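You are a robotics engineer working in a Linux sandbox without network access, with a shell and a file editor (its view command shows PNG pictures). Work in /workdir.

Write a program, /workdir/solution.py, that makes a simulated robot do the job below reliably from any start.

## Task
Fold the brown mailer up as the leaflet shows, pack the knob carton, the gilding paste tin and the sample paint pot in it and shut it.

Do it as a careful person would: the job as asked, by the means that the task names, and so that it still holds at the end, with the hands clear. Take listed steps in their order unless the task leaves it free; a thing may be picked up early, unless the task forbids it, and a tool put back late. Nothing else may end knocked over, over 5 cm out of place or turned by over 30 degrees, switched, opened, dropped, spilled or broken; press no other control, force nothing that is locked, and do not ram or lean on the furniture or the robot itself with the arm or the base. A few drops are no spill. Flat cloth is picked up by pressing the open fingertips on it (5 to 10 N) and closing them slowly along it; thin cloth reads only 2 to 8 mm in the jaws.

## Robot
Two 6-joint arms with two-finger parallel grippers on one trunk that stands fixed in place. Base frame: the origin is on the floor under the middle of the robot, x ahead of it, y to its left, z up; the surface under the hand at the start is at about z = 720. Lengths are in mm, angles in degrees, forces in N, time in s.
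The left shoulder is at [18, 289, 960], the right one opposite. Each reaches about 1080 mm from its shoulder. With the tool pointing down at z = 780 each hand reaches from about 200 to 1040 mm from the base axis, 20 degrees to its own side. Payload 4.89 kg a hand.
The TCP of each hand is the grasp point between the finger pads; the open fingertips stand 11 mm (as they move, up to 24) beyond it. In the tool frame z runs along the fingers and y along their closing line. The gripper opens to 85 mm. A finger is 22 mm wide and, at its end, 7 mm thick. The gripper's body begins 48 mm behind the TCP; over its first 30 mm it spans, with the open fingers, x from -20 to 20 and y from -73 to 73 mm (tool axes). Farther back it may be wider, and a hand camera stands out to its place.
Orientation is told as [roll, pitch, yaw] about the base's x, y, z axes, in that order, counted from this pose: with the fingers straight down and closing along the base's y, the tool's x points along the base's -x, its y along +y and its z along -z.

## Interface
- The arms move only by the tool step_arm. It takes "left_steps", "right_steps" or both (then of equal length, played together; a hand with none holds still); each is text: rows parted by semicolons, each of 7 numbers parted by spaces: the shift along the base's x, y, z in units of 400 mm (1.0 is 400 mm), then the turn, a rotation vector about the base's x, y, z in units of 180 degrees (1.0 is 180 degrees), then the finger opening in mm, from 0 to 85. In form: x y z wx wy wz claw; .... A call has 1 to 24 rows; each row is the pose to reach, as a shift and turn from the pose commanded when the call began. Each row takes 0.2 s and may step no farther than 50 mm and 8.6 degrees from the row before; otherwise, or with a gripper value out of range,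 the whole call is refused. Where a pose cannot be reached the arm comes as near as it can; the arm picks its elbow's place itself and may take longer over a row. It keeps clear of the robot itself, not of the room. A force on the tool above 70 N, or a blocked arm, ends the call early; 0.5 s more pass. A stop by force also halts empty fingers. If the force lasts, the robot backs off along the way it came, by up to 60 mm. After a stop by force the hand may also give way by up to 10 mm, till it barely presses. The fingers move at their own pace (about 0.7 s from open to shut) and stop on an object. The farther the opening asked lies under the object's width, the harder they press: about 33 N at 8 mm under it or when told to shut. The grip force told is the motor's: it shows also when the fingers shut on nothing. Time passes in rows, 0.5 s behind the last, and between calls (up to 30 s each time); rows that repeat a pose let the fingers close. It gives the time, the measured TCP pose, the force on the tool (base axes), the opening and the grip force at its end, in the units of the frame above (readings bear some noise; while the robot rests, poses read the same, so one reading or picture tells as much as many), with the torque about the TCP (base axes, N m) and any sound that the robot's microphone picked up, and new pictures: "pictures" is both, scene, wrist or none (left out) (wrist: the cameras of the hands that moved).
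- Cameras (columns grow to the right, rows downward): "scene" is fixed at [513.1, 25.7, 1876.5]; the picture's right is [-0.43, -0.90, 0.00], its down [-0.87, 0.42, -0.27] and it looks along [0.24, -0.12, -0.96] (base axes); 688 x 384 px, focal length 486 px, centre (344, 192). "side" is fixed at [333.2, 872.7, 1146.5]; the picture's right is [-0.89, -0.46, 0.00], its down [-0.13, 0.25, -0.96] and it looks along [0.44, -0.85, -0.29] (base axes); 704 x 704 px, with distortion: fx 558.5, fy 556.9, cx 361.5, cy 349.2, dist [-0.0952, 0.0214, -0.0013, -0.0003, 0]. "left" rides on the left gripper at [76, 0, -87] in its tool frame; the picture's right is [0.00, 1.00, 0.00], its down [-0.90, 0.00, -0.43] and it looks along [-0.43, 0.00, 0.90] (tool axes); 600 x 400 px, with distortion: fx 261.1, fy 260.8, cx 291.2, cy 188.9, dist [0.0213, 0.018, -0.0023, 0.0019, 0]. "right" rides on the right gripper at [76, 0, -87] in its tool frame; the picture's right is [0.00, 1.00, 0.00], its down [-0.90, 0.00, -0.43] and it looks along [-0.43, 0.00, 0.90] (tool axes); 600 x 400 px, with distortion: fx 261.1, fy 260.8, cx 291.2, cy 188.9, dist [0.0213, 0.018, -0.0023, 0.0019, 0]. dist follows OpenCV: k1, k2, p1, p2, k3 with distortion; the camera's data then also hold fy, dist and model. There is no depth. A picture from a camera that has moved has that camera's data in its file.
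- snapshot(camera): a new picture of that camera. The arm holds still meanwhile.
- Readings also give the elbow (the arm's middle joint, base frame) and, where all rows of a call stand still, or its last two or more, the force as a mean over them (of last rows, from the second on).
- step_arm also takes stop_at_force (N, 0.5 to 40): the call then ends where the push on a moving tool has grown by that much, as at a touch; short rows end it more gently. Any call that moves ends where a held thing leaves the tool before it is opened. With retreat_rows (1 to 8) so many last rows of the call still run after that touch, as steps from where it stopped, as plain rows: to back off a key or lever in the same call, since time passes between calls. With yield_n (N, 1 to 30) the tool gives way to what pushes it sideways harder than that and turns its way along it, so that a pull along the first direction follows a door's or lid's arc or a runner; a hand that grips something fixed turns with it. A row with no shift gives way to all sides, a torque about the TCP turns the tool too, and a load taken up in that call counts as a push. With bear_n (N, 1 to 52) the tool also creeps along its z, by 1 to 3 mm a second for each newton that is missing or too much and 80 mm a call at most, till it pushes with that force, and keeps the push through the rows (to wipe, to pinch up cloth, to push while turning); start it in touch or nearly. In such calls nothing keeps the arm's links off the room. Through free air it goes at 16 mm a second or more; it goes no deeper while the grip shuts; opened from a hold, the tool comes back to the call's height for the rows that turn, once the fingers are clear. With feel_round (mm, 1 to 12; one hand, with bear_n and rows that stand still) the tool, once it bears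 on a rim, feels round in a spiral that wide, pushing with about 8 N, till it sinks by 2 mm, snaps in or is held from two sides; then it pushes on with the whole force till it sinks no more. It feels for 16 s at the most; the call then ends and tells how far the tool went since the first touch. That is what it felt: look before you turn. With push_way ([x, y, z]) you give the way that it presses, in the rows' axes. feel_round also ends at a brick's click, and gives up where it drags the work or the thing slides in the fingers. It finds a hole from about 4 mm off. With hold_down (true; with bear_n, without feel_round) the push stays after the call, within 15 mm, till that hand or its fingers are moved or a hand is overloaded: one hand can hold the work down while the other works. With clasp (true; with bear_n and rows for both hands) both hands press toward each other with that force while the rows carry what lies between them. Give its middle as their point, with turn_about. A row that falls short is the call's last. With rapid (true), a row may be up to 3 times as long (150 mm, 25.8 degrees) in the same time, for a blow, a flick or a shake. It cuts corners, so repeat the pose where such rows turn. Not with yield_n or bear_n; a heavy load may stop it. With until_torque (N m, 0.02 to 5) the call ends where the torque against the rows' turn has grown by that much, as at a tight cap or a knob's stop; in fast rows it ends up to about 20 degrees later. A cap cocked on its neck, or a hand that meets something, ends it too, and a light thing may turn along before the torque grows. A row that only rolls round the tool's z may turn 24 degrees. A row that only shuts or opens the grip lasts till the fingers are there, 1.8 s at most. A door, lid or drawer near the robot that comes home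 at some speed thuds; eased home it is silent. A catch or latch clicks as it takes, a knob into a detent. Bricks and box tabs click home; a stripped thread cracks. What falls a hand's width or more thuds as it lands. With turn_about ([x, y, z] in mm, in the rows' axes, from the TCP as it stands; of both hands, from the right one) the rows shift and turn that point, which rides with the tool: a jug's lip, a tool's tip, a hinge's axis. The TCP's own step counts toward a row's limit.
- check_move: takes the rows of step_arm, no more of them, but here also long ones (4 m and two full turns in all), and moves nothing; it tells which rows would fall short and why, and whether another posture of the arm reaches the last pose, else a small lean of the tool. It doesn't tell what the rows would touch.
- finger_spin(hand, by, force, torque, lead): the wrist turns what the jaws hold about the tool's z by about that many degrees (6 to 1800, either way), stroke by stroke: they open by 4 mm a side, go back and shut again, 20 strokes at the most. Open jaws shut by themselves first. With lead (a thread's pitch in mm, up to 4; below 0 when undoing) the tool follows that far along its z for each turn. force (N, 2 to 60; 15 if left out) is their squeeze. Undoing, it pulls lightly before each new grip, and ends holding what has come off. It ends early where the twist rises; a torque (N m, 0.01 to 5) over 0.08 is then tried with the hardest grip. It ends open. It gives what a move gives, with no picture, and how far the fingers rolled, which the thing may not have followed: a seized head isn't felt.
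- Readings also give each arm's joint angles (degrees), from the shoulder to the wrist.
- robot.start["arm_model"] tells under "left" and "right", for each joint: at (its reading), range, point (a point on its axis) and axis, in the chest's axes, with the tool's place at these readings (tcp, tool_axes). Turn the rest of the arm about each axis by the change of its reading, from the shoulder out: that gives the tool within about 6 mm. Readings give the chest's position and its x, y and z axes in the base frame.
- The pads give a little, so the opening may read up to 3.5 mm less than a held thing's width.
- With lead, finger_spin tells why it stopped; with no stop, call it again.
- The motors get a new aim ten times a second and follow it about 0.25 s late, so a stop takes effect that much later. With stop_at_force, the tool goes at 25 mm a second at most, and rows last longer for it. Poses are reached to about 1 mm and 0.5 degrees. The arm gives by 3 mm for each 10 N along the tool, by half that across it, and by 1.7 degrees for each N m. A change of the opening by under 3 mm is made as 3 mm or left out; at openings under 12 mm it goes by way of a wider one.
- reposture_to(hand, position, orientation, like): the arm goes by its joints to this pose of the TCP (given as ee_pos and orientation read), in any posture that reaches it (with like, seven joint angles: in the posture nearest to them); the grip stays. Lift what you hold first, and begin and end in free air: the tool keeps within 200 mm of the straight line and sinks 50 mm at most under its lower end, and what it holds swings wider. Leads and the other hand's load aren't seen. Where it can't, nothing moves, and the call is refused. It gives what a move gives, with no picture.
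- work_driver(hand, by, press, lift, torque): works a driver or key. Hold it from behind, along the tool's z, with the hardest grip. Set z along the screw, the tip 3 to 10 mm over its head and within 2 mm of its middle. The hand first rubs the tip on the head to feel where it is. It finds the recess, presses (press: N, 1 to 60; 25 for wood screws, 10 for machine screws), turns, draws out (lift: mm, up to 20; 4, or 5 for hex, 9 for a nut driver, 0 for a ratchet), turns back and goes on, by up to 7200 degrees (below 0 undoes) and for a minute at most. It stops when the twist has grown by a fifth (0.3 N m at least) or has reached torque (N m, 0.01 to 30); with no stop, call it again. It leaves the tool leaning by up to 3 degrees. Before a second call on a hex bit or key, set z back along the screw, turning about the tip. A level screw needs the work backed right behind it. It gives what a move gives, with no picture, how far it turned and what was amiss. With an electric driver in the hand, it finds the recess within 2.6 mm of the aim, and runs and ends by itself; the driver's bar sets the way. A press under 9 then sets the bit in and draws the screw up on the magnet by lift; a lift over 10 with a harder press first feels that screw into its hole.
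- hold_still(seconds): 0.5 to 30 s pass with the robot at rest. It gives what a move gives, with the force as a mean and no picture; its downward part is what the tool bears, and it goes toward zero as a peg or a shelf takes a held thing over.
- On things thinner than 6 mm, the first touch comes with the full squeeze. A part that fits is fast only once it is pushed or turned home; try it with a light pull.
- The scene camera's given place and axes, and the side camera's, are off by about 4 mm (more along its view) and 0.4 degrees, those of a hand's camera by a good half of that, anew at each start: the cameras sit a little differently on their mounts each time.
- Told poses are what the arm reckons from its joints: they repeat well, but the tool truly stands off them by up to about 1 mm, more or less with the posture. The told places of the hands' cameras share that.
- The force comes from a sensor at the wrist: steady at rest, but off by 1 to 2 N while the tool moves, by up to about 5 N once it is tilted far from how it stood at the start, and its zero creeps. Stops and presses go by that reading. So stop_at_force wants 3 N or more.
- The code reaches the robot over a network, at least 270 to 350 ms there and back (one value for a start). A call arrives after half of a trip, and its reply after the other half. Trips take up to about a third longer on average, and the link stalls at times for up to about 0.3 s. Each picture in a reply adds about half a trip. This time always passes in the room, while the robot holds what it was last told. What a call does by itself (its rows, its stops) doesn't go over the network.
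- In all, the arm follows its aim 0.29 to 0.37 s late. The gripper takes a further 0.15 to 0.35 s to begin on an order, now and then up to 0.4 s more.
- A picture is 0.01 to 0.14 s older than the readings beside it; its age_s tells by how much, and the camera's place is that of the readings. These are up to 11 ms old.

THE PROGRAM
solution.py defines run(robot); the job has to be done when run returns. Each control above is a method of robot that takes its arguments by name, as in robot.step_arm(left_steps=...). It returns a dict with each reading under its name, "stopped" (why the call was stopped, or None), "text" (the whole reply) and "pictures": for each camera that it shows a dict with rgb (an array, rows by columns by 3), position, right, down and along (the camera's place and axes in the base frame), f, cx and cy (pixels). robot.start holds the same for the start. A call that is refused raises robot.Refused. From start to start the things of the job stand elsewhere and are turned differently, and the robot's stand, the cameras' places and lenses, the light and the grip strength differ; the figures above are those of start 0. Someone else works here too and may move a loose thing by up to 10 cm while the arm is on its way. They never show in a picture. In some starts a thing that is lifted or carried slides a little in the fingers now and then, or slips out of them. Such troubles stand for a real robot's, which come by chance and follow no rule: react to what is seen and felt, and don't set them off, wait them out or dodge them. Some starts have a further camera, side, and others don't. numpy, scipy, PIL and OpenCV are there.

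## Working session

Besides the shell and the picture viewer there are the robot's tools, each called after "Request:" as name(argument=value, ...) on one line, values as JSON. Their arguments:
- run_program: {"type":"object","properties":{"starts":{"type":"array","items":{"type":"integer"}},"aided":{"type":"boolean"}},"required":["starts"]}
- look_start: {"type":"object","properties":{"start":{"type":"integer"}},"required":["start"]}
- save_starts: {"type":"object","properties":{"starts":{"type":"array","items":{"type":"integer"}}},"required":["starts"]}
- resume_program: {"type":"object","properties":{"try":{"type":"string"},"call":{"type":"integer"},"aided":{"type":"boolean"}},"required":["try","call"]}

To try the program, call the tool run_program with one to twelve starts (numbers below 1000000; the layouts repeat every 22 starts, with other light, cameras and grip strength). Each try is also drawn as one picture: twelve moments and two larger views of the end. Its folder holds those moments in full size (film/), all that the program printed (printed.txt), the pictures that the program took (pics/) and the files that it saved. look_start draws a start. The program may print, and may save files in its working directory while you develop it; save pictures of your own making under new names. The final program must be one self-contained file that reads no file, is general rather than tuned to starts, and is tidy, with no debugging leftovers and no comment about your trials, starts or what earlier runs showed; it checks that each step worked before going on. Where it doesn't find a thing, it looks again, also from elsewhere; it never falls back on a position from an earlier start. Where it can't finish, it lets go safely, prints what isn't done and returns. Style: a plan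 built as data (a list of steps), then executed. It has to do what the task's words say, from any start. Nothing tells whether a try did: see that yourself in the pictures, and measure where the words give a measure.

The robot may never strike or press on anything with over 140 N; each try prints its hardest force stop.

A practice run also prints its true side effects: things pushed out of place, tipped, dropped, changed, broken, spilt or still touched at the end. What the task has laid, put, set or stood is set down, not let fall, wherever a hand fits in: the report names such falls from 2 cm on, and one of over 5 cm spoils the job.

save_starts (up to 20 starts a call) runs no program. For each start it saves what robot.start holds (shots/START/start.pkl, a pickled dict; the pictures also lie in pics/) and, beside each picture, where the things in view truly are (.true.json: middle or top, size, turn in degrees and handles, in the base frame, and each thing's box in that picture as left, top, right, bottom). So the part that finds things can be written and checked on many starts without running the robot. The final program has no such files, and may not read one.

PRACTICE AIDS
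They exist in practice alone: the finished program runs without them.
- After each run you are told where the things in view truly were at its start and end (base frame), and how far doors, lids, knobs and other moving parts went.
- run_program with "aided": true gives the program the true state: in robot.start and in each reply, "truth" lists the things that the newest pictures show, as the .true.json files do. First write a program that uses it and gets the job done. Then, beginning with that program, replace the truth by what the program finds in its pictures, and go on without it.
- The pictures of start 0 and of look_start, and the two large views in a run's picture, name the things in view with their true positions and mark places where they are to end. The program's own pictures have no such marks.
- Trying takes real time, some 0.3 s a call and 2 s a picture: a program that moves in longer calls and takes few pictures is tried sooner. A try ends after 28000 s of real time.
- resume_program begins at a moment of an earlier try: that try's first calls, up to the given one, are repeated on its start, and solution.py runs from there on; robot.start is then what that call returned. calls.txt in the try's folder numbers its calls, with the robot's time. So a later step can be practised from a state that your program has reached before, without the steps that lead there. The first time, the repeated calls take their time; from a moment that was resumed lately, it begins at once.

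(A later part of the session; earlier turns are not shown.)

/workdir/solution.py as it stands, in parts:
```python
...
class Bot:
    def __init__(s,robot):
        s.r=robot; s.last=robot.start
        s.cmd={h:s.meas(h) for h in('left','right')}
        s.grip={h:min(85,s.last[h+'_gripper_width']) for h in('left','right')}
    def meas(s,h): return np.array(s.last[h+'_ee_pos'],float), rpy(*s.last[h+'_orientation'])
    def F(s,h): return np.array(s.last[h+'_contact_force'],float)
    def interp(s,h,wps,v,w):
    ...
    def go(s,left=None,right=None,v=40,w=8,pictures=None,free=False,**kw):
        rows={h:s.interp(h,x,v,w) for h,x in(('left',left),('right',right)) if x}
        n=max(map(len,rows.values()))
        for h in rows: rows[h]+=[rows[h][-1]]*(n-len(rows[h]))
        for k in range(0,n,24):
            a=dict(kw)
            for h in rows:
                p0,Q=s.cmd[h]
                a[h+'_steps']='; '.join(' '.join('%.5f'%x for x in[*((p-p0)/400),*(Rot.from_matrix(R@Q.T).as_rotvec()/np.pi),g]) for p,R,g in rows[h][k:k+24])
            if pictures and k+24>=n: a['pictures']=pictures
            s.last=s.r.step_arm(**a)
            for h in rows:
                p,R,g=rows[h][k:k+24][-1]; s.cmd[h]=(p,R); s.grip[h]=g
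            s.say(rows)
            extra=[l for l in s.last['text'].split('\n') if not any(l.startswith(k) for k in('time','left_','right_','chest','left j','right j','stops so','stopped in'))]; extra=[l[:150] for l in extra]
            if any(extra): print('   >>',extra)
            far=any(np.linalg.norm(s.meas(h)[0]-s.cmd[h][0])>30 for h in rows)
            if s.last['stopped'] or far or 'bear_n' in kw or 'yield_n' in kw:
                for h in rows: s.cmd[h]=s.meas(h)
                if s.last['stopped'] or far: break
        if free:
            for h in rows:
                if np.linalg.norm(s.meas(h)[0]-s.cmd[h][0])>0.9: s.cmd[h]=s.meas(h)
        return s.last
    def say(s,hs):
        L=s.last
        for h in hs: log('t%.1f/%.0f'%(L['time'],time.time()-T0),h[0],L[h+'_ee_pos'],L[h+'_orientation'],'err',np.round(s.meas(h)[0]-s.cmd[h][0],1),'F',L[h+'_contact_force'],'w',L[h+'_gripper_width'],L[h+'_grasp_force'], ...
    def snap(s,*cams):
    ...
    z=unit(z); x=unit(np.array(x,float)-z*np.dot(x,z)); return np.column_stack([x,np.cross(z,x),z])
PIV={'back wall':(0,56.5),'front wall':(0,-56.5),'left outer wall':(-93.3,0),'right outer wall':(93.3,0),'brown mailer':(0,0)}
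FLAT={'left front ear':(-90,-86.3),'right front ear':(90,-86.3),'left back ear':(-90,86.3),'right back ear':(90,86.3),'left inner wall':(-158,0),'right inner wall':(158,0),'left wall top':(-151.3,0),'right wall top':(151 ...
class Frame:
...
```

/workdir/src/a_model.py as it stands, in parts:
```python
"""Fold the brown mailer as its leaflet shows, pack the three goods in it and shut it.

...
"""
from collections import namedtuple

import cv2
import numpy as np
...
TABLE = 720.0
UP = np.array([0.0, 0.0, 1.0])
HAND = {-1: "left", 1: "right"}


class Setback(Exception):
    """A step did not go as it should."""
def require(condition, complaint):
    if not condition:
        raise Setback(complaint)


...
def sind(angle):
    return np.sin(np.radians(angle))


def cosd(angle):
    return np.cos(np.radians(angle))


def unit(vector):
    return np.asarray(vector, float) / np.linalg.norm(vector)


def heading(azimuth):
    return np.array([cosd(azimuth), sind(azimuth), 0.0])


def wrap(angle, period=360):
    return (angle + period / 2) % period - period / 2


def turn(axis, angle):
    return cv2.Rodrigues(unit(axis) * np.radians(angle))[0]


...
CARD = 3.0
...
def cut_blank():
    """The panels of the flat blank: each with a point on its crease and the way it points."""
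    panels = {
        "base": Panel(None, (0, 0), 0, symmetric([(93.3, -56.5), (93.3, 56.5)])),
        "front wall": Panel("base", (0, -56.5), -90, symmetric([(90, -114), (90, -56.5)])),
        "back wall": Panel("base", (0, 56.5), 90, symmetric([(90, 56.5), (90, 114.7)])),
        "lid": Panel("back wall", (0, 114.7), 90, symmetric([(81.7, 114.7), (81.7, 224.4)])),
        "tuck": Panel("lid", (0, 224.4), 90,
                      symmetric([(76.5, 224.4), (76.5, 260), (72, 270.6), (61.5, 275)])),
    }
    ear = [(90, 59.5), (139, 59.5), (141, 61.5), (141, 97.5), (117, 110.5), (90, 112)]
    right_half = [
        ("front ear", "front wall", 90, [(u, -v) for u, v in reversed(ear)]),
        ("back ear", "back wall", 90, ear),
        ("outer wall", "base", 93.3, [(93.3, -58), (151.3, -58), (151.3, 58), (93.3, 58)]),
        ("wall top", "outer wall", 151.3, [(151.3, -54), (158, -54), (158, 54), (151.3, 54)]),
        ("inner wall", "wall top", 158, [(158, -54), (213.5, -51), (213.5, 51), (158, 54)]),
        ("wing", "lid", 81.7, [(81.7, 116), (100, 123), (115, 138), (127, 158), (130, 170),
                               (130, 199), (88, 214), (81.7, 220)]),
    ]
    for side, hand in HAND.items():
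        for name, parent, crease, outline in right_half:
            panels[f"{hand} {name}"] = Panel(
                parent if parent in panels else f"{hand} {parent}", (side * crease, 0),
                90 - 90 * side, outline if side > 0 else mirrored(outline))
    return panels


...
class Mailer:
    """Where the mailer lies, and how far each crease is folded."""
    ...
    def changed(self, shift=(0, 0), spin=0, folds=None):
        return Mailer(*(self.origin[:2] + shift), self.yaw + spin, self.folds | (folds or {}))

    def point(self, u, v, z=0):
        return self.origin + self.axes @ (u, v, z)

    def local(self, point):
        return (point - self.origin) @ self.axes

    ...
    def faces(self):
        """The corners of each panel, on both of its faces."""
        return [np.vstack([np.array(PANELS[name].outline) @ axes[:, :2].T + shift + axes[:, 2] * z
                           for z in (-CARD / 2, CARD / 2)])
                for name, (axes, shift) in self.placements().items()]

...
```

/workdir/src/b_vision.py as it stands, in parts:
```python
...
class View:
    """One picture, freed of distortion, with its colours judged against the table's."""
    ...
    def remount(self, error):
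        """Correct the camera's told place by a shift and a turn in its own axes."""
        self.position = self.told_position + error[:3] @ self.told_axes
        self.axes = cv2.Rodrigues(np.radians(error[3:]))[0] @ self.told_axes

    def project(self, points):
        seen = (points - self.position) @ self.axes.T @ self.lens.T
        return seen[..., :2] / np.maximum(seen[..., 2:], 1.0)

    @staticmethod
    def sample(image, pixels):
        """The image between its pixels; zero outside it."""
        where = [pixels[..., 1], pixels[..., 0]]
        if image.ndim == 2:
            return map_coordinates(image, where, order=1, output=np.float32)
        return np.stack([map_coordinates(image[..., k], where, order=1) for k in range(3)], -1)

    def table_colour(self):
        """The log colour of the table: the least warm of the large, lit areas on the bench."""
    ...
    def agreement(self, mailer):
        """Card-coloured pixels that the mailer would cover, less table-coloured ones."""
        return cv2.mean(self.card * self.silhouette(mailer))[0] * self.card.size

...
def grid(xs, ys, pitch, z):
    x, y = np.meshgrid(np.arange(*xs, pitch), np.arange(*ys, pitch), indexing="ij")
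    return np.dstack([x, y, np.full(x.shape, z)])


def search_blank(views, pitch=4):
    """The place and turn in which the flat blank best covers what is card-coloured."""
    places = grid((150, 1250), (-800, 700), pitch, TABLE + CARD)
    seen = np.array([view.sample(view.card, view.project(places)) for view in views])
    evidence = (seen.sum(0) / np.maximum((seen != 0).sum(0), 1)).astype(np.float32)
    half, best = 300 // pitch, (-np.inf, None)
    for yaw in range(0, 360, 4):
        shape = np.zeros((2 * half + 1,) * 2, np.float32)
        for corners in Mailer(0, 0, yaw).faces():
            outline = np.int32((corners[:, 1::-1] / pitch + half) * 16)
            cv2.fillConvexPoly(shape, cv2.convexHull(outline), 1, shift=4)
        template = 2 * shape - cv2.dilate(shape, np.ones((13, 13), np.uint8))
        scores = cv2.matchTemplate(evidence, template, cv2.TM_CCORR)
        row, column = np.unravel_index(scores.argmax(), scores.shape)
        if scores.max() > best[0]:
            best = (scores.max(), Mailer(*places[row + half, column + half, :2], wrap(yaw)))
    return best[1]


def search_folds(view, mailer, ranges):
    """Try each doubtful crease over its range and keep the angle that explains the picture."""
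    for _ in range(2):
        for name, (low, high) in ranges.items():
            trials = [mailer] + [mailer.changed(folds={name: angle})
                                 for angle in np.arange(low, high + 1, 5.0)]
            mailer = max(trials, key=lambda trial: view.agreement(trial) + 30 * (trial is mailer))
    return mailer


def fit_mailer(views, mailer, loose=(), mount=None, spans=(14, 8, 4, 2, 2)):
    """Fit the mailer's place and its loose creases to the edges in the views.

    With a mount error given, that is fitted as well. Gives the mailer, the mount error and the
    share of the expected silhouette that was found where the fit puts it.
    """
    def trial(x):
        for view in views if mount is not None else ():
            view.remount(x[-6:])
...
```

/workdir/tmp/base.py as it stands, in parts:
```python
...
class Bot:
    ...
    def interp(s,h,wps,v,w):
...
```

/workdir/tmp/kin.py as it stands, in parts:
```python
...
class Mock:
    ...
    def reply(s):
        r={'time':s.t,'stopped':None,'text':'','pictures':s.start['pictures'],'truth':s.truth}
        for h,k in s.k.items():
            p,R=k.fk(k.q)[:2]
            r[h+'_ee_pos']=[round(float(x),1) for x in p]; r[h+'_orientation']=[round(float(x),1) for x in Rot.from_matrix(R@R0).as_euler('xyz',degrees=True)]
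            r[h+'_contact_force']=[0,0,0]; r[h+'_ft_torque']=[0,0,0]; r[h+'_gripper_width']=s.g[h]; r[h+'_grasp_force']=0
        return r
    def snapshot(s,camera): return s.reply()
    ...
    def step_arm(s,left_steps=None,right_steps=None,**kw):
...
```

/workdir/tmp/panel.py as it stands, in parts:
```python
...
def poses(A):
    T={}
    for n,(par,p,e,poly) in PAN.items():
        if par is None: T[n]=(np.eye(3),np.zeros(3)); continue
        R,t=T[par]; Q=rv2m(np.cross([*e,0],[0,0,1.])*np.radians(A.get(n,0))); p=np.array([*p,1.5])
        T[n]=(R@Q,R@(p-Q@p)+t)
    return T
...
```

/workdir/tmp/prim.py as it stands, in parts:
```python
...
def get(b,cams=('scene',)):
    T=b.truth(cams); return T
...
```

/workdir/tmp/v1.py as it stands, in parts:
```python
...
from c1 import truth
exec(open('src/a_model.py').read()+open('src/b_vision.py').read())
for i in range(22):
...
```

View /workdir/tmp/m.png

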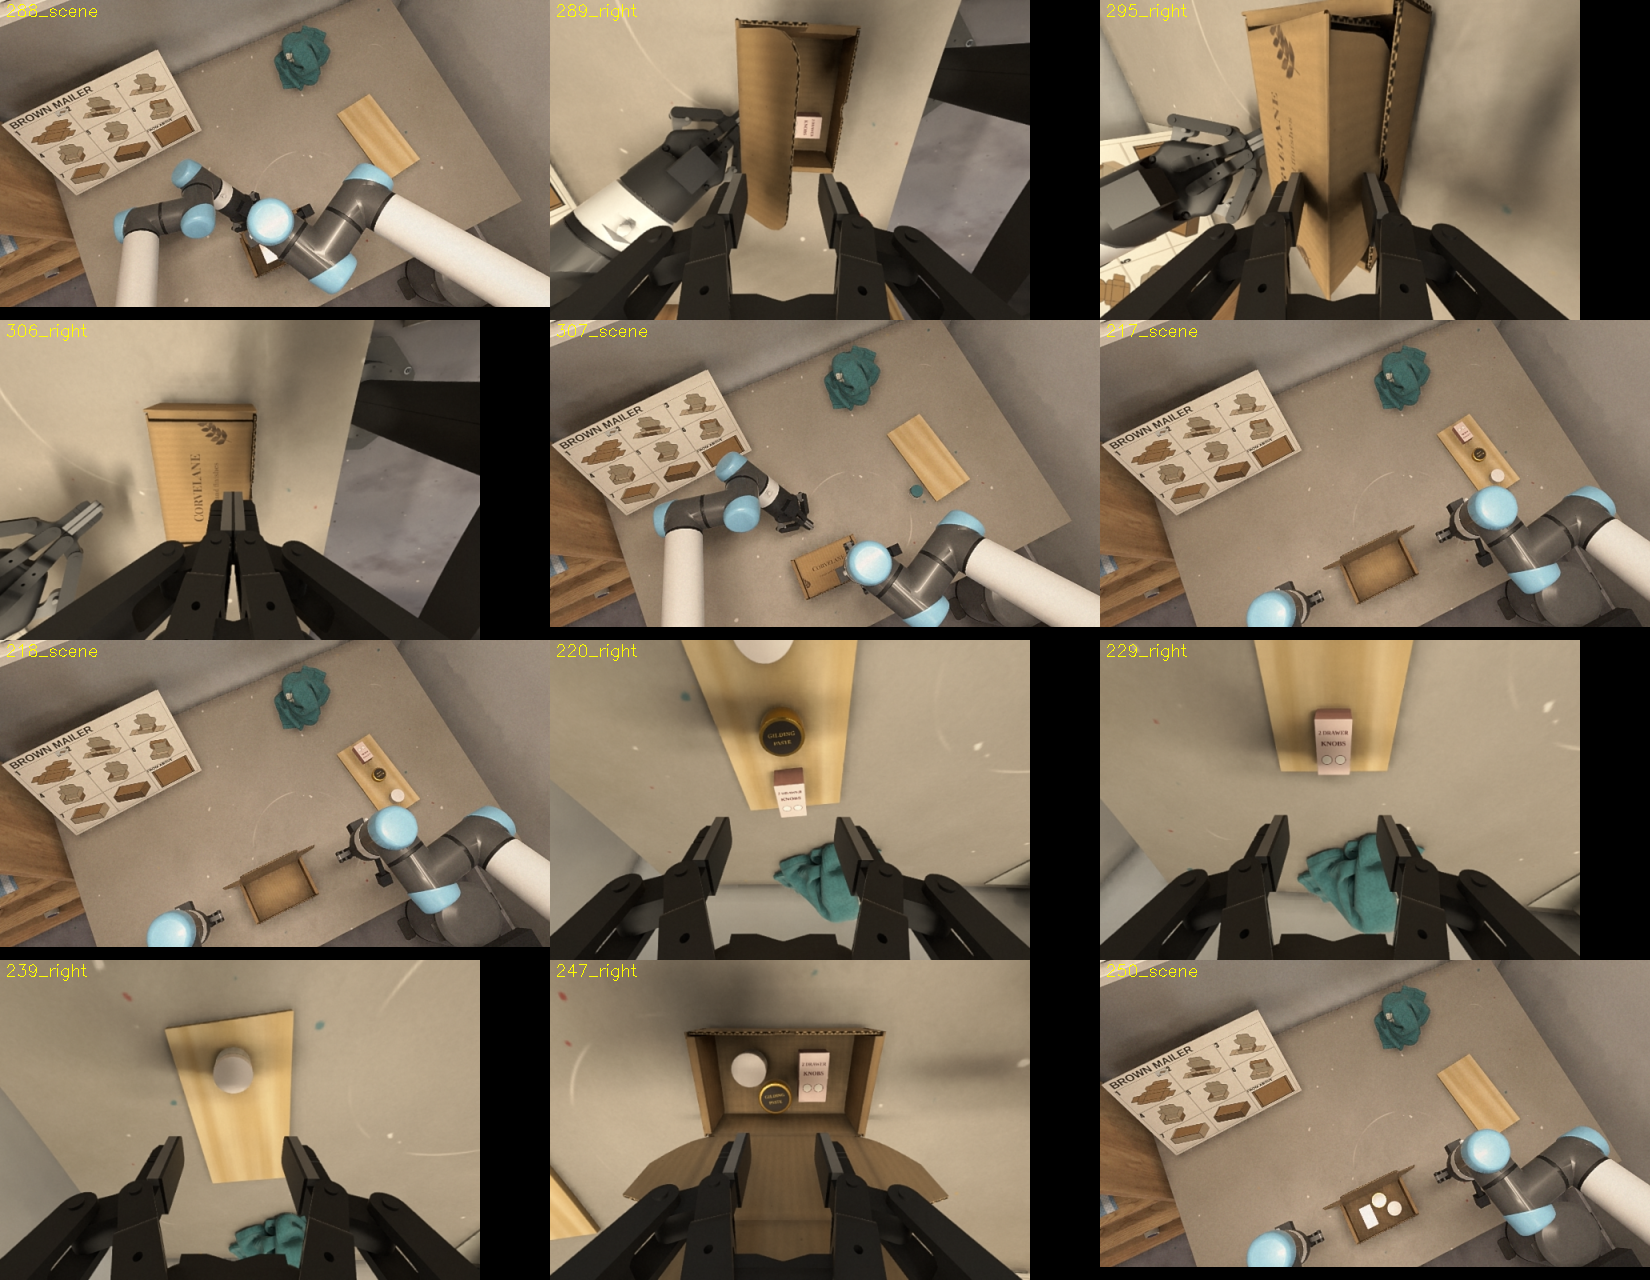

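```bash
cd /workdir && python3 - <<'E'
import re
s=open('src/a_model.py').read()
s=s.replace('''HAND = {-1: "left", 1: "right"}
''','''LEFT, RIGHT = -1, 1
HAND = {LEFT: "left", RIGHT: "right"}
''')
open('src/a_model.py','w').write(s)
s=open('src/b_vision.py').read()
a=s.index('def search_blank'); b=s.index('def search_folds')
s=s[:a]+'''def search_place(views, mailer, spins, pitch=4):
    """The place and turn in which the mailer best covers what is card-coloured."""
    places = grid((150, 1250), (-800, 700), pitch, TABLE + CARD)
    seen = np.array([view.sample(view.card, view.project(places)) for view in views])
    evidence = (seen.sum(0) / np.maximum((seen != 0).sum(0), 1)).astype(np.float32)
    half, best = 300 // pitch, (-np.inf, None)
    for spin in spins:
        shape = np.zeros((2 * half + 1,) * 2, np.float32)
        for corners in mailer.changed(spin=spin).faces():
            corners = views[0].cast(corners, TABLE + CARD) - mailer.origin
            outline = np.int32((corners[:, 1::-1] / pitch + half) * 16)
            cv2.fillConvexPoly(shape, cv2.convexHull(outline), 1, shift=4)
        template = 2 * shape - cv2.dilate(shape, np.ones((13, 13), np.uint8))
        scores = cv2.matchTemplate(evidence, template, cv2.TM_CCORR)
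        row, column = np.unravel_index(scores.argmax(), scores.shape)
        if scores.max() > best[0]:
            shift = places[row + half, column + half] - mailer.origin
            best = (scores.max(), mailer.changed(shift[:2], spin))
    return best[1]


'''+s[b:]
s=s.replace('''    @staticmethod
    def sample(''','''    def cast(self, points, z):
        """Where the lines of sight through the points meet the level z."""
        rays = points - self.position
        return self.position + rays * (z - self.position[2]) / np.minimum(rays[:, 2:], -20)

    @staticmethod
    def sample(''')
open('src/b_vision.py','w').write(s)
E
cat > src/c_arms.py <<'E'


# ---------------------------------------------------------------- moving the hands

Pose = namedtuple("Pose", "position axes opening", defaults=(None, None, None))
STAY = Pose()
FINGERS_DOWN = np.diag([-1.0, 1.0, -1.0])
REACH = 23.5  # from the TCP to the shut fingertips


def reach(opening):
    return np.interp(opening, [0, 15, 30, 45, 60, 70, 85], [REACH, 23.8, 23.1, 21.4, 18.6, 16.1, 11])


def tilted(azimuth, angle, camera):
    """Tool axes: fingers down, the camera on the given side, the wrist then leant to azimuth."""
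    x = heading(camera)
    return turn(heading(azimuth + 90), angle) @ np.column_stack([x, np.cross(-UP, x), -UP])


def upright(camera=-90):
    return tilted(0, 0, camera)


def pitched(angle):
    """The turn that leans the wrist towards the front of the mailer."""
    return turn((1, 0, 0), angle)


def aim(point, axes, opening=None, tip=(0, 0, REACH)):
    """The pose that puts a point of the tool, usually the shut fingertips, on the given point."""
    return Pose(np.asarray(point, float) - axes @ tip, axes, opening)


def shifted(pose, shift):
    return pose._replace(position=pose.position + shift)


def lean_and_spin(side, axes):
    """An orientation as a lean and a spin about the vertical that stays in the wrist's range."""
    lean = np.cross(-UP, axes[:, 2])
    lean *= np.arctan2(np.linalg.norm(lean), -axes[2, 2]) / (np.linalg.norm(lean) + 1e-12)
    spun = cv2.Rodrigues(-lean)[0] @ axes @ FINGERS_DOWN
    spin = np.degrees(np.arctan2(spun[1, 0], spun[0, 0]))
    return np.r_[np.degrees(lean[:2]), wrap(spin - 35 * side) + 35 * side]


def orientation(lean_x, lean_y, spin):
    lean = cv2.Rodrigues(np.radians([lean_x, lean_y, 0.0]))[0]
    return lean @ turn(UP, spin) @ FINGERS_DOWN


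class Arms:
    """The two hands. Poses and forces are told in `frame`, a Mailer; speeds in mm a row."""

    def __init__(self, robot, frame):
        self.robot, self.frame, self.reply = robot, frame, robot.start
        self.aims = {side: self.measured(side, min(self.width(side), 85)) for side in HAND}
        self.pushes = {}
        self.clicks = 0

    def reading(self, side, name):
        return np.array(self.reply[f"{HAND[side]}_{name}"], float)

    def measured(self, side, opening):
        axes = Rotation.from_euler("xyz", self.reading(side, "orientation"), degrees=True)
        return Pose(self.reading(side, "ee_pos"), axes.as_matrix() @ FINGERS_DOWN, opening)

    def width(self, side):
        return float(self.reading(side, "gripper_width"))

    def force(self, side):
        return self.reading(side, "contact_force") @ self.frame.axes

    def pose(self, side):
        position, axes, opening = self.aims[side]
        return Pose(self.frame.local(position), self.frame.axes.T @ axes, opening)

    def lag(self, side):
        return np.linalg.norm(self.reading(side, "ee_pos") - self.aims[side].position)

    def take_stock(self, side):
        """Count further moves from where the hand really is."""
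        self.aims[side] = self.measured(side, self.aims[side].opening)

    def rows(self, side, path, speed):
        position, axes, opening = self.aims[side]
        start, rows = np.r_[position, lean_and_spin(side, axes)], []
        for pose in path:
            end = start.copy()
            if pose.position is not None:
                end[:3] = self.frame.point(*pose.position)
            if pose.axes is not None:
                end[3:] = lean_and_spin(side, self.frame.axes @ pose.axes)
            if pose.opening is not None:
                opening = pose.opening
            way = end - start
            angle = np.linalg.norm(way[3:5]) + abs(way[5])
            count = int(np.ceil(max(np.linalg.norm(way[:3]) / speed, angle / 8.4, 1) - 1e-6))
            rows += [Pose(row[:3], orientation(*row[3:]), opening)
                     for row in np.linspace(start, end, count + 1)[1:]]
            start = end
        return rows

    def as_text(self, side, rows):
        position, axes, _ = self.aims[side]
        numbers = [[*(row.position - position) / 400,
                    *Rotation.from_matrix(row.axes @ axes.T).as_rotvec() / np.pi, row.opening]
                   for row in rows]
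        return "; ".join(" ".join(f"{number:.5f}" for number in row) for row in numbers)

    def move(self, paths, speed=40, **options):
        """Lead each hand through its poses. Tells whether a touch that was asked for ended it."""
        rows = {side: self.rows(side, path, speed) for side, path in paths.items()}
        count = max(map(len, rows.values()))
        for first in range(0, count, 24):
            part = {side: (own + own[-1:] * count)[first:min(first + 24, count)]
                    for side, own in rows.items()}
            steps = {f"{HAND[side]}_steps": self.as_text(side, part[side]) for side in part}
            self.reply = self.robot.step_arm(**steps, **options)
            self.clicks += "click" in str(self.reply.get("heard"))
            self.aims.update({side: own[-1] for side, own in part.items()})
            stopped = self.reply["stopped"]
            short = "bear_n" not in options and max(map(self.lag, part)) > 30
            if stopped or short or "bear_n" in options:
                for side in part:
                    self.take_stock(side)
            if stopped or short:
                require(stopped, "a hand fell short of its way")
                require("stop_at_force" in options, f"a hand was stopped: {stopped}")
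                return True
        return False

    def travel(self, paths, speed=40):
        """Move to poses in free air, and make up for what earlier pushes have left over."""
        self.move(paths, speed)
        ends = {side: self.pose(side) for side in paths}
        astray = {side: [ends[side]] for side in paths if self.lag(side) > 2}
        for side in paths:
            if self.lag(side) > 0.9:
                self.take_stock(side)
        if astray:
            self.move(astray, speed)

    def touch(self, side, pose, force=3):
        return self.move({side: [pose]}, 3, stop_at_force=force)

    def grip(self, side, opening):
        self.move({side: [Pose(opening=opening)]})
        return self.width(side)

    def bear(self, side, force, way=-UP):
        """Push on what the hand touches, and keep the push while the other hand works."""
        self.pushes[side] = unit(way)
        self.move({side: [STAY] * 3}, bear_n=force, hold_down=True,
                  push_way=[float(part) for part in self.frame.axes @ unit(way)])

    def hold_down(self, side, u, v, axes, force, brace=(0, 0), height=70):
        """Pin flat card to the table. The push slants to make up for the give of the arm."""
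        spot = np.array([u, v, CARD])
        clearance = 7 + 11 * np.hypot(*axes[:2, 2])
        self.travel({side: [aim(spot - axes[:, 2] * height, axes, 0),
                            aim(spot + clearance * UP, axes)]})
        require(self.touch(side, aim(spot - 5 * UP, axes), 4), "no card under the holding hand")
        self.bear(side, force, np.array([0.02 + 0.1 * side, -0.26, -1]) + (*brace, 0))

    def back_off(self, side, distance=70):
        """End a push, if there is one, and draw the hand back along its fingers."""
        position, axes, _ = self.pose(side)
        position = position - 20 * self.pushes.pop(side, np.zeros(3))
        self.move({side: [Pose(position), Pose(position - distance * axes[:, 2])]}, 20)
        self.take_stock(side)

    def view(self, camera):
        return View(self.robot.snapshot(camera=camera)["pictures"][camera], camera != "scene")
E
grep -h "stop" runs/04*/log.txt | cut -c100-260 | sort | uniq -c | sort -rn | head; grep -rh "heard\|click" runs/04[12]*/printed.txt | head -5; grep -rh ">>" runs/0[34]*/printed.txt | cut -c1-220 | sed 's/[0-9.]\+/N/g' | sort | uniq -c | sort -rn | head -20
```

```text
      1 9.6 18.1 stopped in row 4 (right hand): the force on the tool changed 
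      1 9.6 17.5 stopped in row 4 (right hand): the force on the tool changed 
      1 8] w 31.3 0.0 stopped in row 11 (right hand): the held thing left the tool 
      1 7 7.9 stopped in row 4 (right hand): the force on the tool changed 
      1 25.8 stopped in row 4 (right hand): the force on the tool changed 
      1 24.7 stopped in row 4 (right hand): the force on the tool changed 
      1 18.6 stopped in row 4 (right hand): the force on the tool changed 
      1 18.4 stopped in row 4 (right hand): the force on the tool changed 
      1 17.9 stopped in row 4 (right hand): the force on the tool changed 
      1 15.4 stopped in row 4 (right hand): the force on the tool changed 
   >> ['heard: click, click']
   >> ['heard: click, click']
8 [ 4. -0.  9.] 12.8 click, click    ([542.0, 2.0], -90.0, 0) lfe=90 liw=90 llw=-1 low=90 lwt=91 rbe=90 rfe=90 riw=101 row=90 rwt=80
      2    >> ['heard: click, click']
      1    >> ["right hand out of reach, approached as far as the arm can: row N (row N: the arm can't take that pose from this posture; short by N mm and N degre"]
      1    >> ["left hand out of reach, approached as far as the arm can: row N (row N: the arm can't take that pose from this posture; short by N mm and N degree"]
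```

```bash
cd /workdir && cat > src/d_job.py <<'E'


# ---------------------------------------------------------------- keeping track

STATION = Mailer(540, 0, -90)  # where both hands work well on the mailer
LOOKOUTS = [(0, -20, 250), (70, -50, 290), (-70, -50, 290)]
GOOD_FIT = 0.7


def parked(side):
    return Pose(np.array([side * 260, -40, 170]), upright(), 0)


class Job:
    """The arms, and what is known of the mailer and of the right hand's camera."""

    def __init__(self, robot):
        self.arms = Arms(robot, STATION)
        self.mailer = STATION
        self.mount = np.zeros(6)
        self.first_pictures = robot.start["pictures"]

    def park(self, *sides):
        """Take the hands up, out to their sides and round the lid to the front."""
        paths = {}
        for side in sides or HAND:
            u, v, z = self.arms.pose(side).position
            paths[side] = [Pose((u, v, max(z, 160))), Pose((side * 260, v, max(z, 160))),
                           parked(side)]
        self.arms.travel(paths)

    def view_from(self, pose):
        self.arms.travel({RIGHT: [pose]})
        view = self.arms.view("right")
        view.remount(self.mount)
        return view

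    def explain(self, view, mailer, expected):
        """The state of the mailer that fits the view best, and how well it does."""
        trials = [search_folds(view, start, expected)
                  for start in (mailer.changed(folds=expected), mailer)]
        mailer = max(trials, key=view.agreement)
        loose = [name for name, angle in mailer.folds.items()
                 if angle > 8 or name in expected or (name == "lid" and angle != 0)]
        mailer, _, share = fit_mailer([view], mailer, loose)
        return share, mailer

    def look(self, expected=None):
        """Measure the mailer afresh; the expected creases may stand at any angle."""
        expected = expected or {}
        self.park()
        for lookout in LOOKOUTS:
            view = self.view_from(Pose(lookout, upright(), 0))
            share, mailer = self.explain(view, self.mailer, expected)
            if share < GOOD_FIT:
                moved = search_place([view], self.mailer.changed(folds=expected), range(-40, 41, 4))
                share, mailer = self.explain(view, moved.changed(folds=self.mailer.folds), expected)
            if share >= GOOD_FIT:
                self.mailer = self.arms.frame = mailer
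                break
        self.arms.travel({RIGHT: [parked(RIGHT)]})
        require(share >= GOOD_FIT, "the mailer cannot be made out")
        return view
E
cat > src/e_place.py <<'E'


# ---------------------------------------------------------------- laying the blank square

PIVOT = (0, 45)  # the middle of the flat blank's weight
# Pairs of edge points, each with the way to push there, that turn the blank anticlockwise.
COUPLES = [(((185, -52.5), 90), ((-185, 52.5), -90)),
           (((76.5, 243), 180), ((-141, -80), 0)),
           (((70, -114), 90), ((-109, 206.5), -70))]


def find_blank(job):
    """Find the flat blank anywhere on the bench, then measure it from above."""
    views = [View(job.first_pictures[name], name != "scene") for name in ("scene", "right", "left")]
    if job.mailer is STATION:
        job.mailer = search_place(views, STATION, range(0, 360, 4))
    job.arms.frame = STATION
    job.arms.travel({LEFT: [shifted(parked(LEFT), (-40, 0, 60))]})
    for offset in ((0, -30, 330), (80, -120, 360), (-60, 40, 360)):
        middle = STATION.local(job.mailer.point(*PIVOT))
        view = job.view_from(Pose(middle + offset, upright(), 0))
        mailer, _, share = fit_mailer([view], job.mailer)
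        if share < GOOD_FIT:
            found = search_place([view, job.arms.view("scene")], job.mailer, range(0, 360, 4))
            mailer, _, share = fit_mailer([view], found)
        if share >= GOOD_FIT:
            job.mailer = mailer
            return
    raise Setback("the blank is not to be seen")


def misplacement(mailer):
    """How far the blank has to be shifted, and turned, to lie at the station."""
    return (STATION.point(*PIVOT) - mailer.point(*PIVOT)) @ STATION.axes, wrap(-90 - mailer.yaw)


def drag_blank(arms, mailer, shift):
    """Pull the blank along under the shut fingertips, which slip a little on it."""
    start = STATION.local(mailer.point(0, 30, CARD)) + 12 * unit(shift)
    arms.travel({RIGHT: [aim(start + 80 * UP, upright(), 0), aim(start + 8 * UP, upright())]})
    require(arms.touch(RIGHT, aim(start - 5 * UP, upright())), "no card under the hand")
    pressed = shifted(arms.pose(RIGHT), -6 * UP)
    arms.move({RIGHT: [pressed, shifted(pressed, shift / 0.8), STAY]}, 20)
    arms.back_off(RIGHT)


def turn_blank(arms, mailer, angle):
    """Turn the blank about its middle, pushing on two cut edges, as far as the hands can."""
    choices = []
    for couple in COUPLES:
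        couple = [((np.sign(angle) * u, v), way if angle > 0 else 180 - way)
                  for (u, v), way in couple]
        couple.sort(key=lambda push: -mailer.point(*push[0])[1])
        x, y, _ = mailer.point(*couple[0][0]) - mailer.point(*couple[1][0])
        skew = np.degrees(np.arctan2(-x, y))
        part = np.clip(skew + angle, -55, 55) - skew
        if abs(skew) <= 55:
            choices.append((abs(angle - part) + 0.01 * max(abs(skew), abs(skew + part)), part, couple))
    _, part, couple = min(choices, key=lambda choice: choice[0])

    def paths(*moments):
        """Each moment: the turn so far, the fingertips' gap to the edges, and their height."""
        poses = {side: [] for side in HAND}
        for side, (spot, way) in zip(HAND, couple):
            camera = way + 180 * round((180 - mailer.yaw - part / 2 - way) / 180)
            for spin, gap, height in moments:
                tip = np.array([*spot, height]) - (11 + gap) * heading(way) - (*PIVOT, 0)
                poses[side].append(aim(turn(UP, spin) @ tip + (*PIVOT, 0), upright(camera + spin), 0))
        return poses

    arms.frame = mailer
    arms.travel(paths((0, 14, 90), (0, 14, 12)))
    require(not arms.move(paths((0, 14, 2)), 3, stop_at_force=5), "something is in the way")
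    spins = np.linspace(0, part, int(abs(part) / 4) + 2)
    arms.move(paths((0, 12, 0.3), *[(spin, 1, 0.3) for spin in spins], (part, 1, 0.3)), 14)
    arms.travel(paths((part, 5, 3), (part, 10, 130)))


def lay_square(job):
    for _ in range(10):
        find_blank(job)
        shift, angle = misplacement(job.mailer)
        if np.linalg.norm(shift) > (40 if abs(angle) > 4 else 20):
            drag_blank(job.arms, job.mailer, shift)
        elif abs(angle) > 4:
            turn_blank(job.arms, job.mailer, angle)
        else:
            job.arms.frame = job.mailer
            return
    raise Setback("the blank does not come square")


def calibrate(job):
    """See the blank from three sides: what does not agree is the error of the camera's mount."""
    views = [job.view_from(pose) for pose in (Pose((0, 10, 300), upright(-90), 0),
                                              Pose((0, 50, 260), upright(90), 0),
                                              Pose((20, 30, 220), upright(0), 0))]
    mailer, mount, share = fit_mailer(views, job.mailer, mount=job.mount)
    require(share >= GOOD_FIT, "the views of the blank do not agree")
    job.mailer, job.arms.frame, job.mount = mailer, mailer, mount
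E
cat > src/f_fold.py <<'E'


# ---------------------------------------------------------------- folding the tray

def at_edge(hinge, azimuth, radius, angle, lean, above=0):
    """The fingertips' leading edge at a panel that points to azimuth and is raised by angle."""
    raised = turn(heading(azimuth - 90), angle)
    point = np.array([*hinge, CARD / 2]) + raised @ (radius * heading(azimuth) + above * UP)
    return aim(point, tilted(azimuth, lean, azimuth), 0, (-11, 0, REACH))


def pry(arms, side, hinge, azimuth, length, angle, force):
    """Lift a flat panel by its cut edge: the fingertips press on that, and friction takes it up."""
    def edge(angle, beyond, above):
        return at_edge(hinge, azimuth, length + beyond, angle, 2, above)

    outward = heading(azimuth)
    arms.travel({side: [edge(0, 8, 70), edge(0, 8, 6)]})
    zero = arms.force(side)
    require(arms.touch(side, edge(0, 8, -5)), "no table under the hand")
    level = (arms.pose(side).position - edge(0, 8, -1.1).position) * UP
    bite = force / 3.5
    for _ in range(4):
        arms.move({side: [shifted(edge(0, -bite, -1), level), STAY, STAY]}, 4)
        lack = force - (arms.force(side) - zero) @ outward
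        if abs(lack) < 3.5:
            break
        bite += np.clip(lack / 3, -3, 4)
    offset = level - outward * (bite - force / 3)
    arms.move({side: [shifted(edge(a, -force / 3, -1), offset) for a in range(5, angle + 1, 5)]}, 4)
    borne = (arms.force(side) - zero) @ (outward * cosd(angle) + UP * sind(angle))
    arms.travel({side: [shifted(edge(angle, 15, 0), offset)]}, 10)
    require(borne > 4, "the edge slipped off the fingers")


def swing(hinge, azimuth, length, angles, leans, overlap):
    """Poses in which the fingertips, a little way under a panel, push it up through the angles."""
    poses = []
    for angle in angles:
        lean = np.interp(angle, *leans)
        slant = min(angle + lean, 90)
        pose = at_edge(hinge, azimuth, length - overlap * sind(slant), angle, lean,
                       -CARD / 2 - overlap * cosd(slant))
        lowest = min((pose.position + pose.axes @ (x, 0, REACH))[2] for x in (-11, 11))
        poses.append(shifted(pose, max(0, 3 - lowest) * UP))
    return poses


def fold_front_wall(job):
    arms, wall, leans = job.arms, ((25, -56.5), -90), ((30, 70), (0, 45))
    arms.hold_down(LEFT, 0, 30, tilted(160, 30, -90), 45, brace=(0, -0.2))
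    if job.mailer.folds["front wall"] < 12:
        pry(arms, RIGHT, *wall, 57.5, 45, 18)
    else:
        arms.travel({RIGHT: [at_edge(*wall, 75, 0, 0, 90)]})
    push = swing(*wall, 57.5, [15, 25, 40, 55, 70, 85, 100, 115, 133, 133], leans, 10)
    arms.move({RIGHT: [at_edge(*wall, 69.5, 0, 0, 4), *push]}, 12)
    arms.travel({RIGHT: [*swing(*wall, 57.5, [110, 90, 70, 60], leans, 10),
                         aim((40, -110, 110), upright())]}, 25)
    job.park(RIGHT)
    arms.back_off(LEFT)


def start_back_crease(job):
    """The back wall has no free edge: pin it, and tip the base up by the front wall instead."""
    def tipped(angle, opening=None):
        axes = tilted(90, 0.6 * angle, 0)
        return aim((40, 56.5 - 113 * cosd(angle), CARD / 2 + 113 * sind(angle)), axes, opening,
                   (0, 0, 38))

    arms = job.arms
    arms.hold_down(LEFT, -55, 90, tilted(140, 30, 180), 25)
    arms.travel({RIGHT: [shifted(tipped(0, 85), 70 * UP), tipped(0)]})
    require(arms.grip(RIGHT, 0) > 1, "the front wall is not between the fingers")
    arms.move({RIGHT: [tipped(angle) for angle in (10, 20, 30, 40, 50, 60, 70, 70, 55, 40)]}, 15)
    arms.back_off(LEFT, 150)
    arms.move({RIGHT: [tipped(angle) for angle in (30, 20, 10, 0)],
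               LEFT: [aim((-220, 0, 150), tilted(180, 40, -90))]}, 15)
    arms.grip(RIGHT, 60)
    arms.back_off(RIGHT)


def hold_flap(arms, side):
    arms.hold_down(side, side * 132, 0, tilted(90 - 90 * side, 38, -90), 25)


def fold_back_wall(job):
    """Push the lid over from behind, which folds the crease below it."""
    def behind(angle):
        gap = CARD / 2 + 11 * sind(angle) + max(37 * cosd(angle), -5 * cosd(angle))
        return aim((108, 56.5 + 128 * cosd(angle) + gap * sind(angle),
                    max(12, CARD / 2 + 128 * sind(angle) - gap * cosd(angle))), axes)

    arms, axes = job.arms, tilted(0, 45, -90)
    hold_flap(arms, LEFT)
    arms.travel({RIGHT: [aim((200, 130, 130), axes, 0), aim((155, 180, 14), axes)]}, 25)
    arms.move({RIGHT: [behind(a) for a in (15, 25, 35, 45, 60, 75, 90, 105, 120, 130, 139, 139)]}, 25)
    arms.travel({RIGHT: [*map(behind, (120, 100, 80, 60)), aim((200, 130, 110), axes)]}, 30)
    arms.back_off(LEFT)


# Fingertip paths round the ears of one side: u, v, z, and the wrist's lean along u and v.
BACK_EAR = [(185, 100, 80, 45, 0), (128, 95, 16, 45, 0), (130, 60, 16, 42, -8),
            (122, 35, 16, 35, -15), (100, 20, 14, 15, -22), (75, 22, 14, 5, -22),
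            (60, 32, 14, 0, -20), (56, 39, 14, 0, -15), (72, 20, 14, 0, -15),
            (65, -5, 90, 0, -12), (128, -60, 100, 0, 0)]
FRONT_EAR = [(140, -110, 90, 15, -10), (128, -95, 14, 15, -10), (130, -60, 14, 25, -10),
             (122, -35, 16, 32, 0), (100, -20, 15, 25, 8), (75, -22, 14, 12, 10),
             (60, -32, 14, 0, 10), (56, -39, 14, 0, 8), (72, -20, 14, 0, 0), (65, -5, 90, 0, 0)]


def fold_ears(job, side):
    arms = job.arms
    hold_flap(arms, -side)
    for name, path in (("back ear", BACK_EAR), ("front ear", FRONT_EAR)):
        if job.mailer.folds[f"{HAND[side]} {name}"] < 65:
            poses = [aim((side * u, v, z),
                         tilted(np.degrees(np.arctan2(lv, side * lu)), np.hypot(lu, lv), -90), 0)
                     for u, v, z, lu, lv in path]
            arms.travel({side: poses[:2]})
            arms.move({side: poses[2:8]}, 14)
            arms.travel({side: poses[8:]}, 25)
    arms.back_off(-side)


def raise_flap(job, side):
    """Lift the long side flap off the table and crease it at the base."""
    arms, azimuth = job.arms, 90 - 90 * side
    flap, leans = ((side * 93.3, 0), azimuth), ((0, 50), (18, 40))
    arms.hold_down(-side, -side * 20, 0, tilted(azimuth + 180, 5, -90), 40,
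                   brace=(side * 0.15, 0), height=100)
    if job.mailer.folds[f"{HAND[side]} outer wall"] < 20:
        pry(arms, side, (side * 154.6, 0), azimuth, 58.9, 55, 14)
    arms.travel({side: [at_edge(*flap, 134, 0, 18, 60), at_edge(*flap, 134, 0, 18, 8)]})
    arms.move({side: swing(*flap, 120, [3, 12, 18, 25], leans, 20)
               + swing(*flap, 112, [40, 55, 70, 85, 98, 98], leans, 20)}, 14)
    arms.travel({side: [*swing(*flap, 112, [80, 65, 50], leans, 20),
                        aim((side * 230, 0, 130), tilted(azimuth, 20, azimuth))]}, 25)
    arms.back_off(-side, 100)


def hold_ears(arms, side):
    """Stand front and back wall upright by pressing down on the tops of their ears."""
    def on_ears(wall, lean):
        slant = wall - 50
        opening = min(85, 2 * (49.5 - 61.5 * sind(slant)))
        v = (56.5 - 54.5 * sind(slant)) * sind(lean) / max(np.tan(np.radians(slant)), 0.3)
        return aim((side * 95, v, CARD / 2 + 54.5 * cosd(slant)),
                   tilted(-90, lean, 90 - 90 * side), opening, (0, 0, reach(opening)))

    start = on_ears(55, 0)
    arms.travel({side: [shifted(start, 90 * UP)._replace(opening=85), Pose(start.position + 14 * UP)]})
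    zero = arms.force(side)
    arms.move({side: [on_ears(wall, np.interp(wall, [72, 88], [0, 10]))
                      for wall in (55, 55, 58, 62, 66, 70, 74, 78, 82, 86, 90, 92, 92)
                      for _ in range(2)]}, 4)
    arms.bear(side, 20)
    require((arms.force(side) - zero)[2] > 10, "the fingers slipped off the ears")


def over_wall(u, z, opening, pitch=15):
    return aim((u, 0, z), pitched(pitch) @ upright(), opening)


def hold_wall(arms, side):
    """Hold the tray down by its finished side wall."""
    arms.travel({side: [over_wall(side * 90, 100, 36), over_wall(side * 90, 24, 36)]})
    require(5 < arms.grip(side, 0) < 16, "the side wall is not between the fingers")
    arms.bear(side, 25)


# The inner fingertip's u and z, the opening, and the wrist's lean outwards.
CREASE = [(200, 130, 0, 25), (190, 78, 0, 25), (150, 77, 0, 25), (120, 76, 0, 20),
          (100, 75, 0, 10), (89, 73, 0, 3), (86, 68, 0, 0), (83, 62, 0, 0), (82, 58, 0, 0),
          (78, 62, 0, 0), (68, 69, 0, 0), (58, 70, 50, 0)]
ROLL = [(50, 60, 52, 0), (50, 50, 52, 0), (54, 40, 48, 0), (62, 30, 38, 0), (70, 24, 28, 0),
        (78, 22, 20, 0), (90, 22, 0, 0)]


def roll_wall(job, side):
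    """Roll the flap over the ears and pinch it down inside, until its tabs click into the base."""
    def astride(u, z, opening, lean):
        axes = pitched(15) @ tilted(0, side * lean, -90)
        return aim((side * u, 0, z), axes, opening, (0, side * opening / 2, reach(opening)))

    def twisted(angle):
        return aim((side * 94.8, -36 * sind(15), 22 + 36 * cosd(15) - angle / 8),
                   pitched(15) @ tilted(0, -side * angle, -90), 0,
                   (0, -side * (4.5 + 18 * sind(angle)), REACH - 36))

    arms, by_ears = job.arms, side == LEFT
    (hold_ears if by_ears else hold_wall)(arms, -side)
    arms.travel({side: [astride(*row) for row in CREASE[:2]]})
    arms.move({side: [astride(*row) for row in CREASE[2:]] + [STAY] * 3}, 8)
    if by_ears:
        arms.pushes.pop(-side)
        arms.move({-side: [Pose(arms.pose(-side).position + 8 * UP, None, 24), STAY]}, 4)
    arms.move({side: [pose for row in ROLL for pose in (astride(*row), STAY, STAY)]}, 8)
    arms.move({side: [pose for angle in (4, 8, 12) for pose in (twisted(angle), STAY, STAY)]}, 8)
    arms.grip(side, 40)
    arms.travel({side: [over_wall(side * 90, 85, 40, 12), over_wall(side * 90, 75, 0, 12),
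                        STAY, STAY, over_wall(side * 90, 70, 0, 12)]})
    arms.move({side: [over_wall(side * 90, 50, 0, 12), STAY]}, 4)
    arms.back_off(side, 50)
    arms.pushes.pop(-side, None)
    arms.grip(-side, 36)
    arms.back_off(-side)
E
cat > src/p_plan.py <<'E'


# ---------------------------------------------------------------- the plan

Step = namedtuple("Step", "title action folds")
TRIES = 4


def both(side, angle, *names):
    return {f"{HAND[side]} {name}": angle for name in names}


# Each step names the creases that it has to leave folded, and about how far.
PLAN = [
    Step("lay the blank square", lay_square, None),
    Step("measure the blank", calibrate, None),
    Step("fold the front wall up", fold_front_wall, {"front wall": 72}),
    Step("start the back wall's crease", start_back_crease, {"back wall": 30}),
    Step("fold the back wall up", fold_back_wall, {"back wall": 75}),
    *(Step(f"fold the {HAND[side]} ears in", partial(fold_ears, side=side),
           both(side, 80, "front ear", "back ear")) for side in (RIGHT, LEFT)),
    *(Step(f"raise the {HAND[side]} flap", partial(raise_flap, side=side),
           both(side, 50, "outer wall") | both(side, 10, "wall top", "inner wall"))
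      for side in (RIGHT, LEFT)),
    *(Step(f"roll the {HAND[side]} wall in", partial(roll_wall, side=side),
           both(side, 90, "outer wall", "wall top", "inner wall") | {"front wall": 88, "back wall": 88})
      for side in (LEFT, RIGHT)),
]


def let_go(job):
    """Open what is shut on something and draw both hands back, gently."""
    for side in HAND:
        job.arms.take_stock(side)
        if job.arms.aims[side].opening < job.arms.width(side) - 1:
            job.arms.grip(side, min(job.arms.width(side) + 25, 85))
    for side in HAND:
        job.arms.back_off(side)


def carry_out(job, step):
    for _ in range(TRIES):
        print(step.title)
        try:
            step.action(job)
            if step.folds is None:
                return
        except Setback as setback:
            print(f"  setback: {setback}")
            let_go(job)
        if step.folds is not None:
            job.look(step.folds)
            short = [name for name, angle in step.folds.items() if job.mailer.folds[name] < angle - 15]
            if not short:
                return
            print(f"  not folded far enough: {', '.join(short)}")
    raise Setback(f"{TRIES} tries did not do it")


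def run(robot):
    job = Job(robot)
    for index, step in enumerate(PLAN):
        try:
            carry_out(job, step)
        except (Setback, robot.Refused) as trouble:
            print(f"Giving up ({trouble}). Not done: {'; '.join(s.title for s in PLAN[index:])}.")
            let_go(job)
            return
    print("The mailer is folded, packed and shut.")
E
python3 - <<'E'
s=open('/workdir/src/a_model.py').read()
s=s.replace("from collections import namedtuple\n","from collections import namedtuple\nfrom functools import partial\n")
open('/workdir/src/a_model.py','w').write(s)
s=open('/workdir/src/b_vision.py').read()
a=s.index('def search_folds'); b=s.index('def fit_mailer')
s=s[:a]+'''def search_folds(view, mailer, names):
    """Try each doubtful crease at all angles and keep the one that explains the picture."""
    for name in [*names] * 2:
        trials = [mailer] + [mailer.changed(folds={name: angle}) for angle in range(0, 101, 5)]
        mailer = max(trials, key=lambda trial: view.agreement(trial) + 60 * (trial is mailer))
    return mailer


'''+s[b:]
open('/workdir/src/b_vision.py','w').write(s)
E
cat > tmp/dev.py <<'E'


# ======== development hooks ========
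import time as _time, pickle as _pickle
_T0 = _time.time()
def _log(*a):
    with open('log.txt', 'a') as f: print(*a, file=f)
_print = print
def print(*a, **k):
    _print(*a, **k); _log('##', *a)
def _abbr(n): return ''.join(w[0] for w in n.split())
_PIV={'back wall':(0,56.5),'front wall':(0,-56.5),'left outer wall':(-93.3,0),'right outer wall':(93.3,0),'brown mailer':(0,0)}
def _truth(reply): return {t['name'].replace('brown mailer ', ''): t for t in reply.get('truth') or []}
def _true_frame(T):
    A=np.array([_PIV[n] for n in _PIV if n in T]); B=np.array([T[n].get('pivot',T[n]['centre'])[:2] for n in _PIV if n in T])
    if len(A)==0: return None
    a=A-A.mean(0); q=B-B.mean(0)
    yaw=np.degrees(np.arctan2((a[:,0]*q[:,1]-a[:,1]*q[:,0]).sum(),(a*q).sum()))
    if len(A)<3:
        if 'brown mailer' not in T: return None
        yaw=T['brown mailer']['yaw']
    c=B.mean(0)-turn(UP,yaw)[:2,:2]@A.mean(0)
    return Mailer(*c,yaw,{('tuck' if n=='tuck flap' else n.replace('lid wing','wing')):t['now'] for n,t in T.items() if 'now' in t})
def _folds(m): return ' '.join('%s=%.0f'%(_abbr(n),a) for n,a in m.folds.items() if abs(a)>1.5)
class _Spy:
    def __init__(s, robot): s.r=robot; s.start=robot.start; s.Refused=robot.Refused; s.n=0; s.shot=robot.start; s.time=0
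    def snapshot(s, camera):
        s.n+=1; r=s.r.snapshot(camera=camera); _log(s.n,'snapshot',camera)
        if camera=='right': s.shot=r
        return r
    def hold_still(s, **k): s.n+=1; return s.r.hold_still(**k)
    def step_arm(s, **k):
        s.n+=1; L=s.r.step_arm(**k); F=_JOB.arms.frame; s.time=L['time']; o=[]
        for h in ('left','right'):
            if h+'_steps' in k: o.append('%s %s F%s w%.1f/%.0f'%(h[0],np.round(F.local(np.array(L[h+'_ee_pos'])),1),np.round(np.array(L[h+'_contact_force'])@F.axes),L[h+'_gripper_width'],L[h+'_grasp_force']))
        m=_true_frame(_truth(L))
        extra=[l[:130] for l in L['text'].split('\n') if l and not any(l.startswith(x) for x in('time','left_','right_','chest','left j','right j','stops so','stopped in'))]
        _log(s.n,'t%.0f/%.0f'%(L['time'],_time.time()-_T0),*o,(L['stopped'] or '')[14:90],*extra,'' if m is None else '| %s %.1f %s'%(np.round(F.local(m.origin)[:2],1),wrap(m.yaw-F.yaw),_folds(m)))
        return L
def _compare(tag, job):
    e=job.mailer; m=_true_frame(_truth(job.arms.robot.shot))
    _log('   LOOK',tag,'c%d'%job.arms.robot.n,np.round(e.origin[:2],1),round(e.yaw,1),'share %.2f'%_SHARE[0],_folds(e))
    if m is not None: _log('   TRUE err',np.round(m.local(e.origin)[:2],1),round(wrap(e.yaw-m.yaw),2),_folds(m))
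    _pickle.dump((e.origin,e.yaw,e.folds,job.mount),open('state_%03d.pkl'%job.arms.robot.n,'wb'))
_SHARE=[0]
_fit=fit_mailer
def fit_mailer(*a,**k):
    r=_fit(*a,**k); _SHARE[0]=r[2]; return r
_look=Job.look
def _look2(job,*a,**k):
    try: return _look(job,*a,**k)
    finally: _compare('look',job)
Job.look=_look2
_find=find_blank
def find_blank(job):
    _find(job); _compare('find',job)
_init=Job.__init__
def _init2(job,robot):
    global _JOB; _JOB=job; _init(job,robot)
    if RESUME:
        o,yaw,folds,mount=RESUME; job.mailer=job.arms.frame=Mailer(o[0],o[1],yaw,folds); job.mount=np.array(mount)
        for side in HAND: job.arms.aims[side]=job.arms.aims[side]._replace(opening=0)
Job.__init__=_init2
_carry=carry_out
def carry_out(job,step):
    _log('STEP',step.title,'after call',job.arms.robot.n)
    _carry(job,step)
    if step.action is calibrate: _compare('calib',job); _log('   mount',np.round(job.mount,2))
_run=run
def run(robot):
    PLAN[:]=PLAN[FIRST:LAST]
    spy=_Spy(robot); _run(spy); AFTER(_JOB); _print('sim %.0f real %.0f calls %d'%(spy.time,_time.time()-_T0,spy.n))
RESUME=None; FIRST=0; LAST=None
def AFTER(job): pass
E
cat > tmp/build.sh <<'E'
#!/bin/bash
# build.sh            -> clean program;  build.sh dev "extra python" -> with hooks
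cd /workdir; cat src/[a-p]_*.py > solution.py
if [ "$1" = dev ]; then cat tmp/dev.py >> solution.py; echo "$2" >> solution.py; fi
python3 -m pyflakes solution.py 2>/dev/null; python3 -c "import ast;ast.parse(open('solution.py').read())"; wc -l solution.py
E
chmod +x tmp/build.sh; tmp/build.sh dev "LAST=2"
```

```text
1027 solution.py
```

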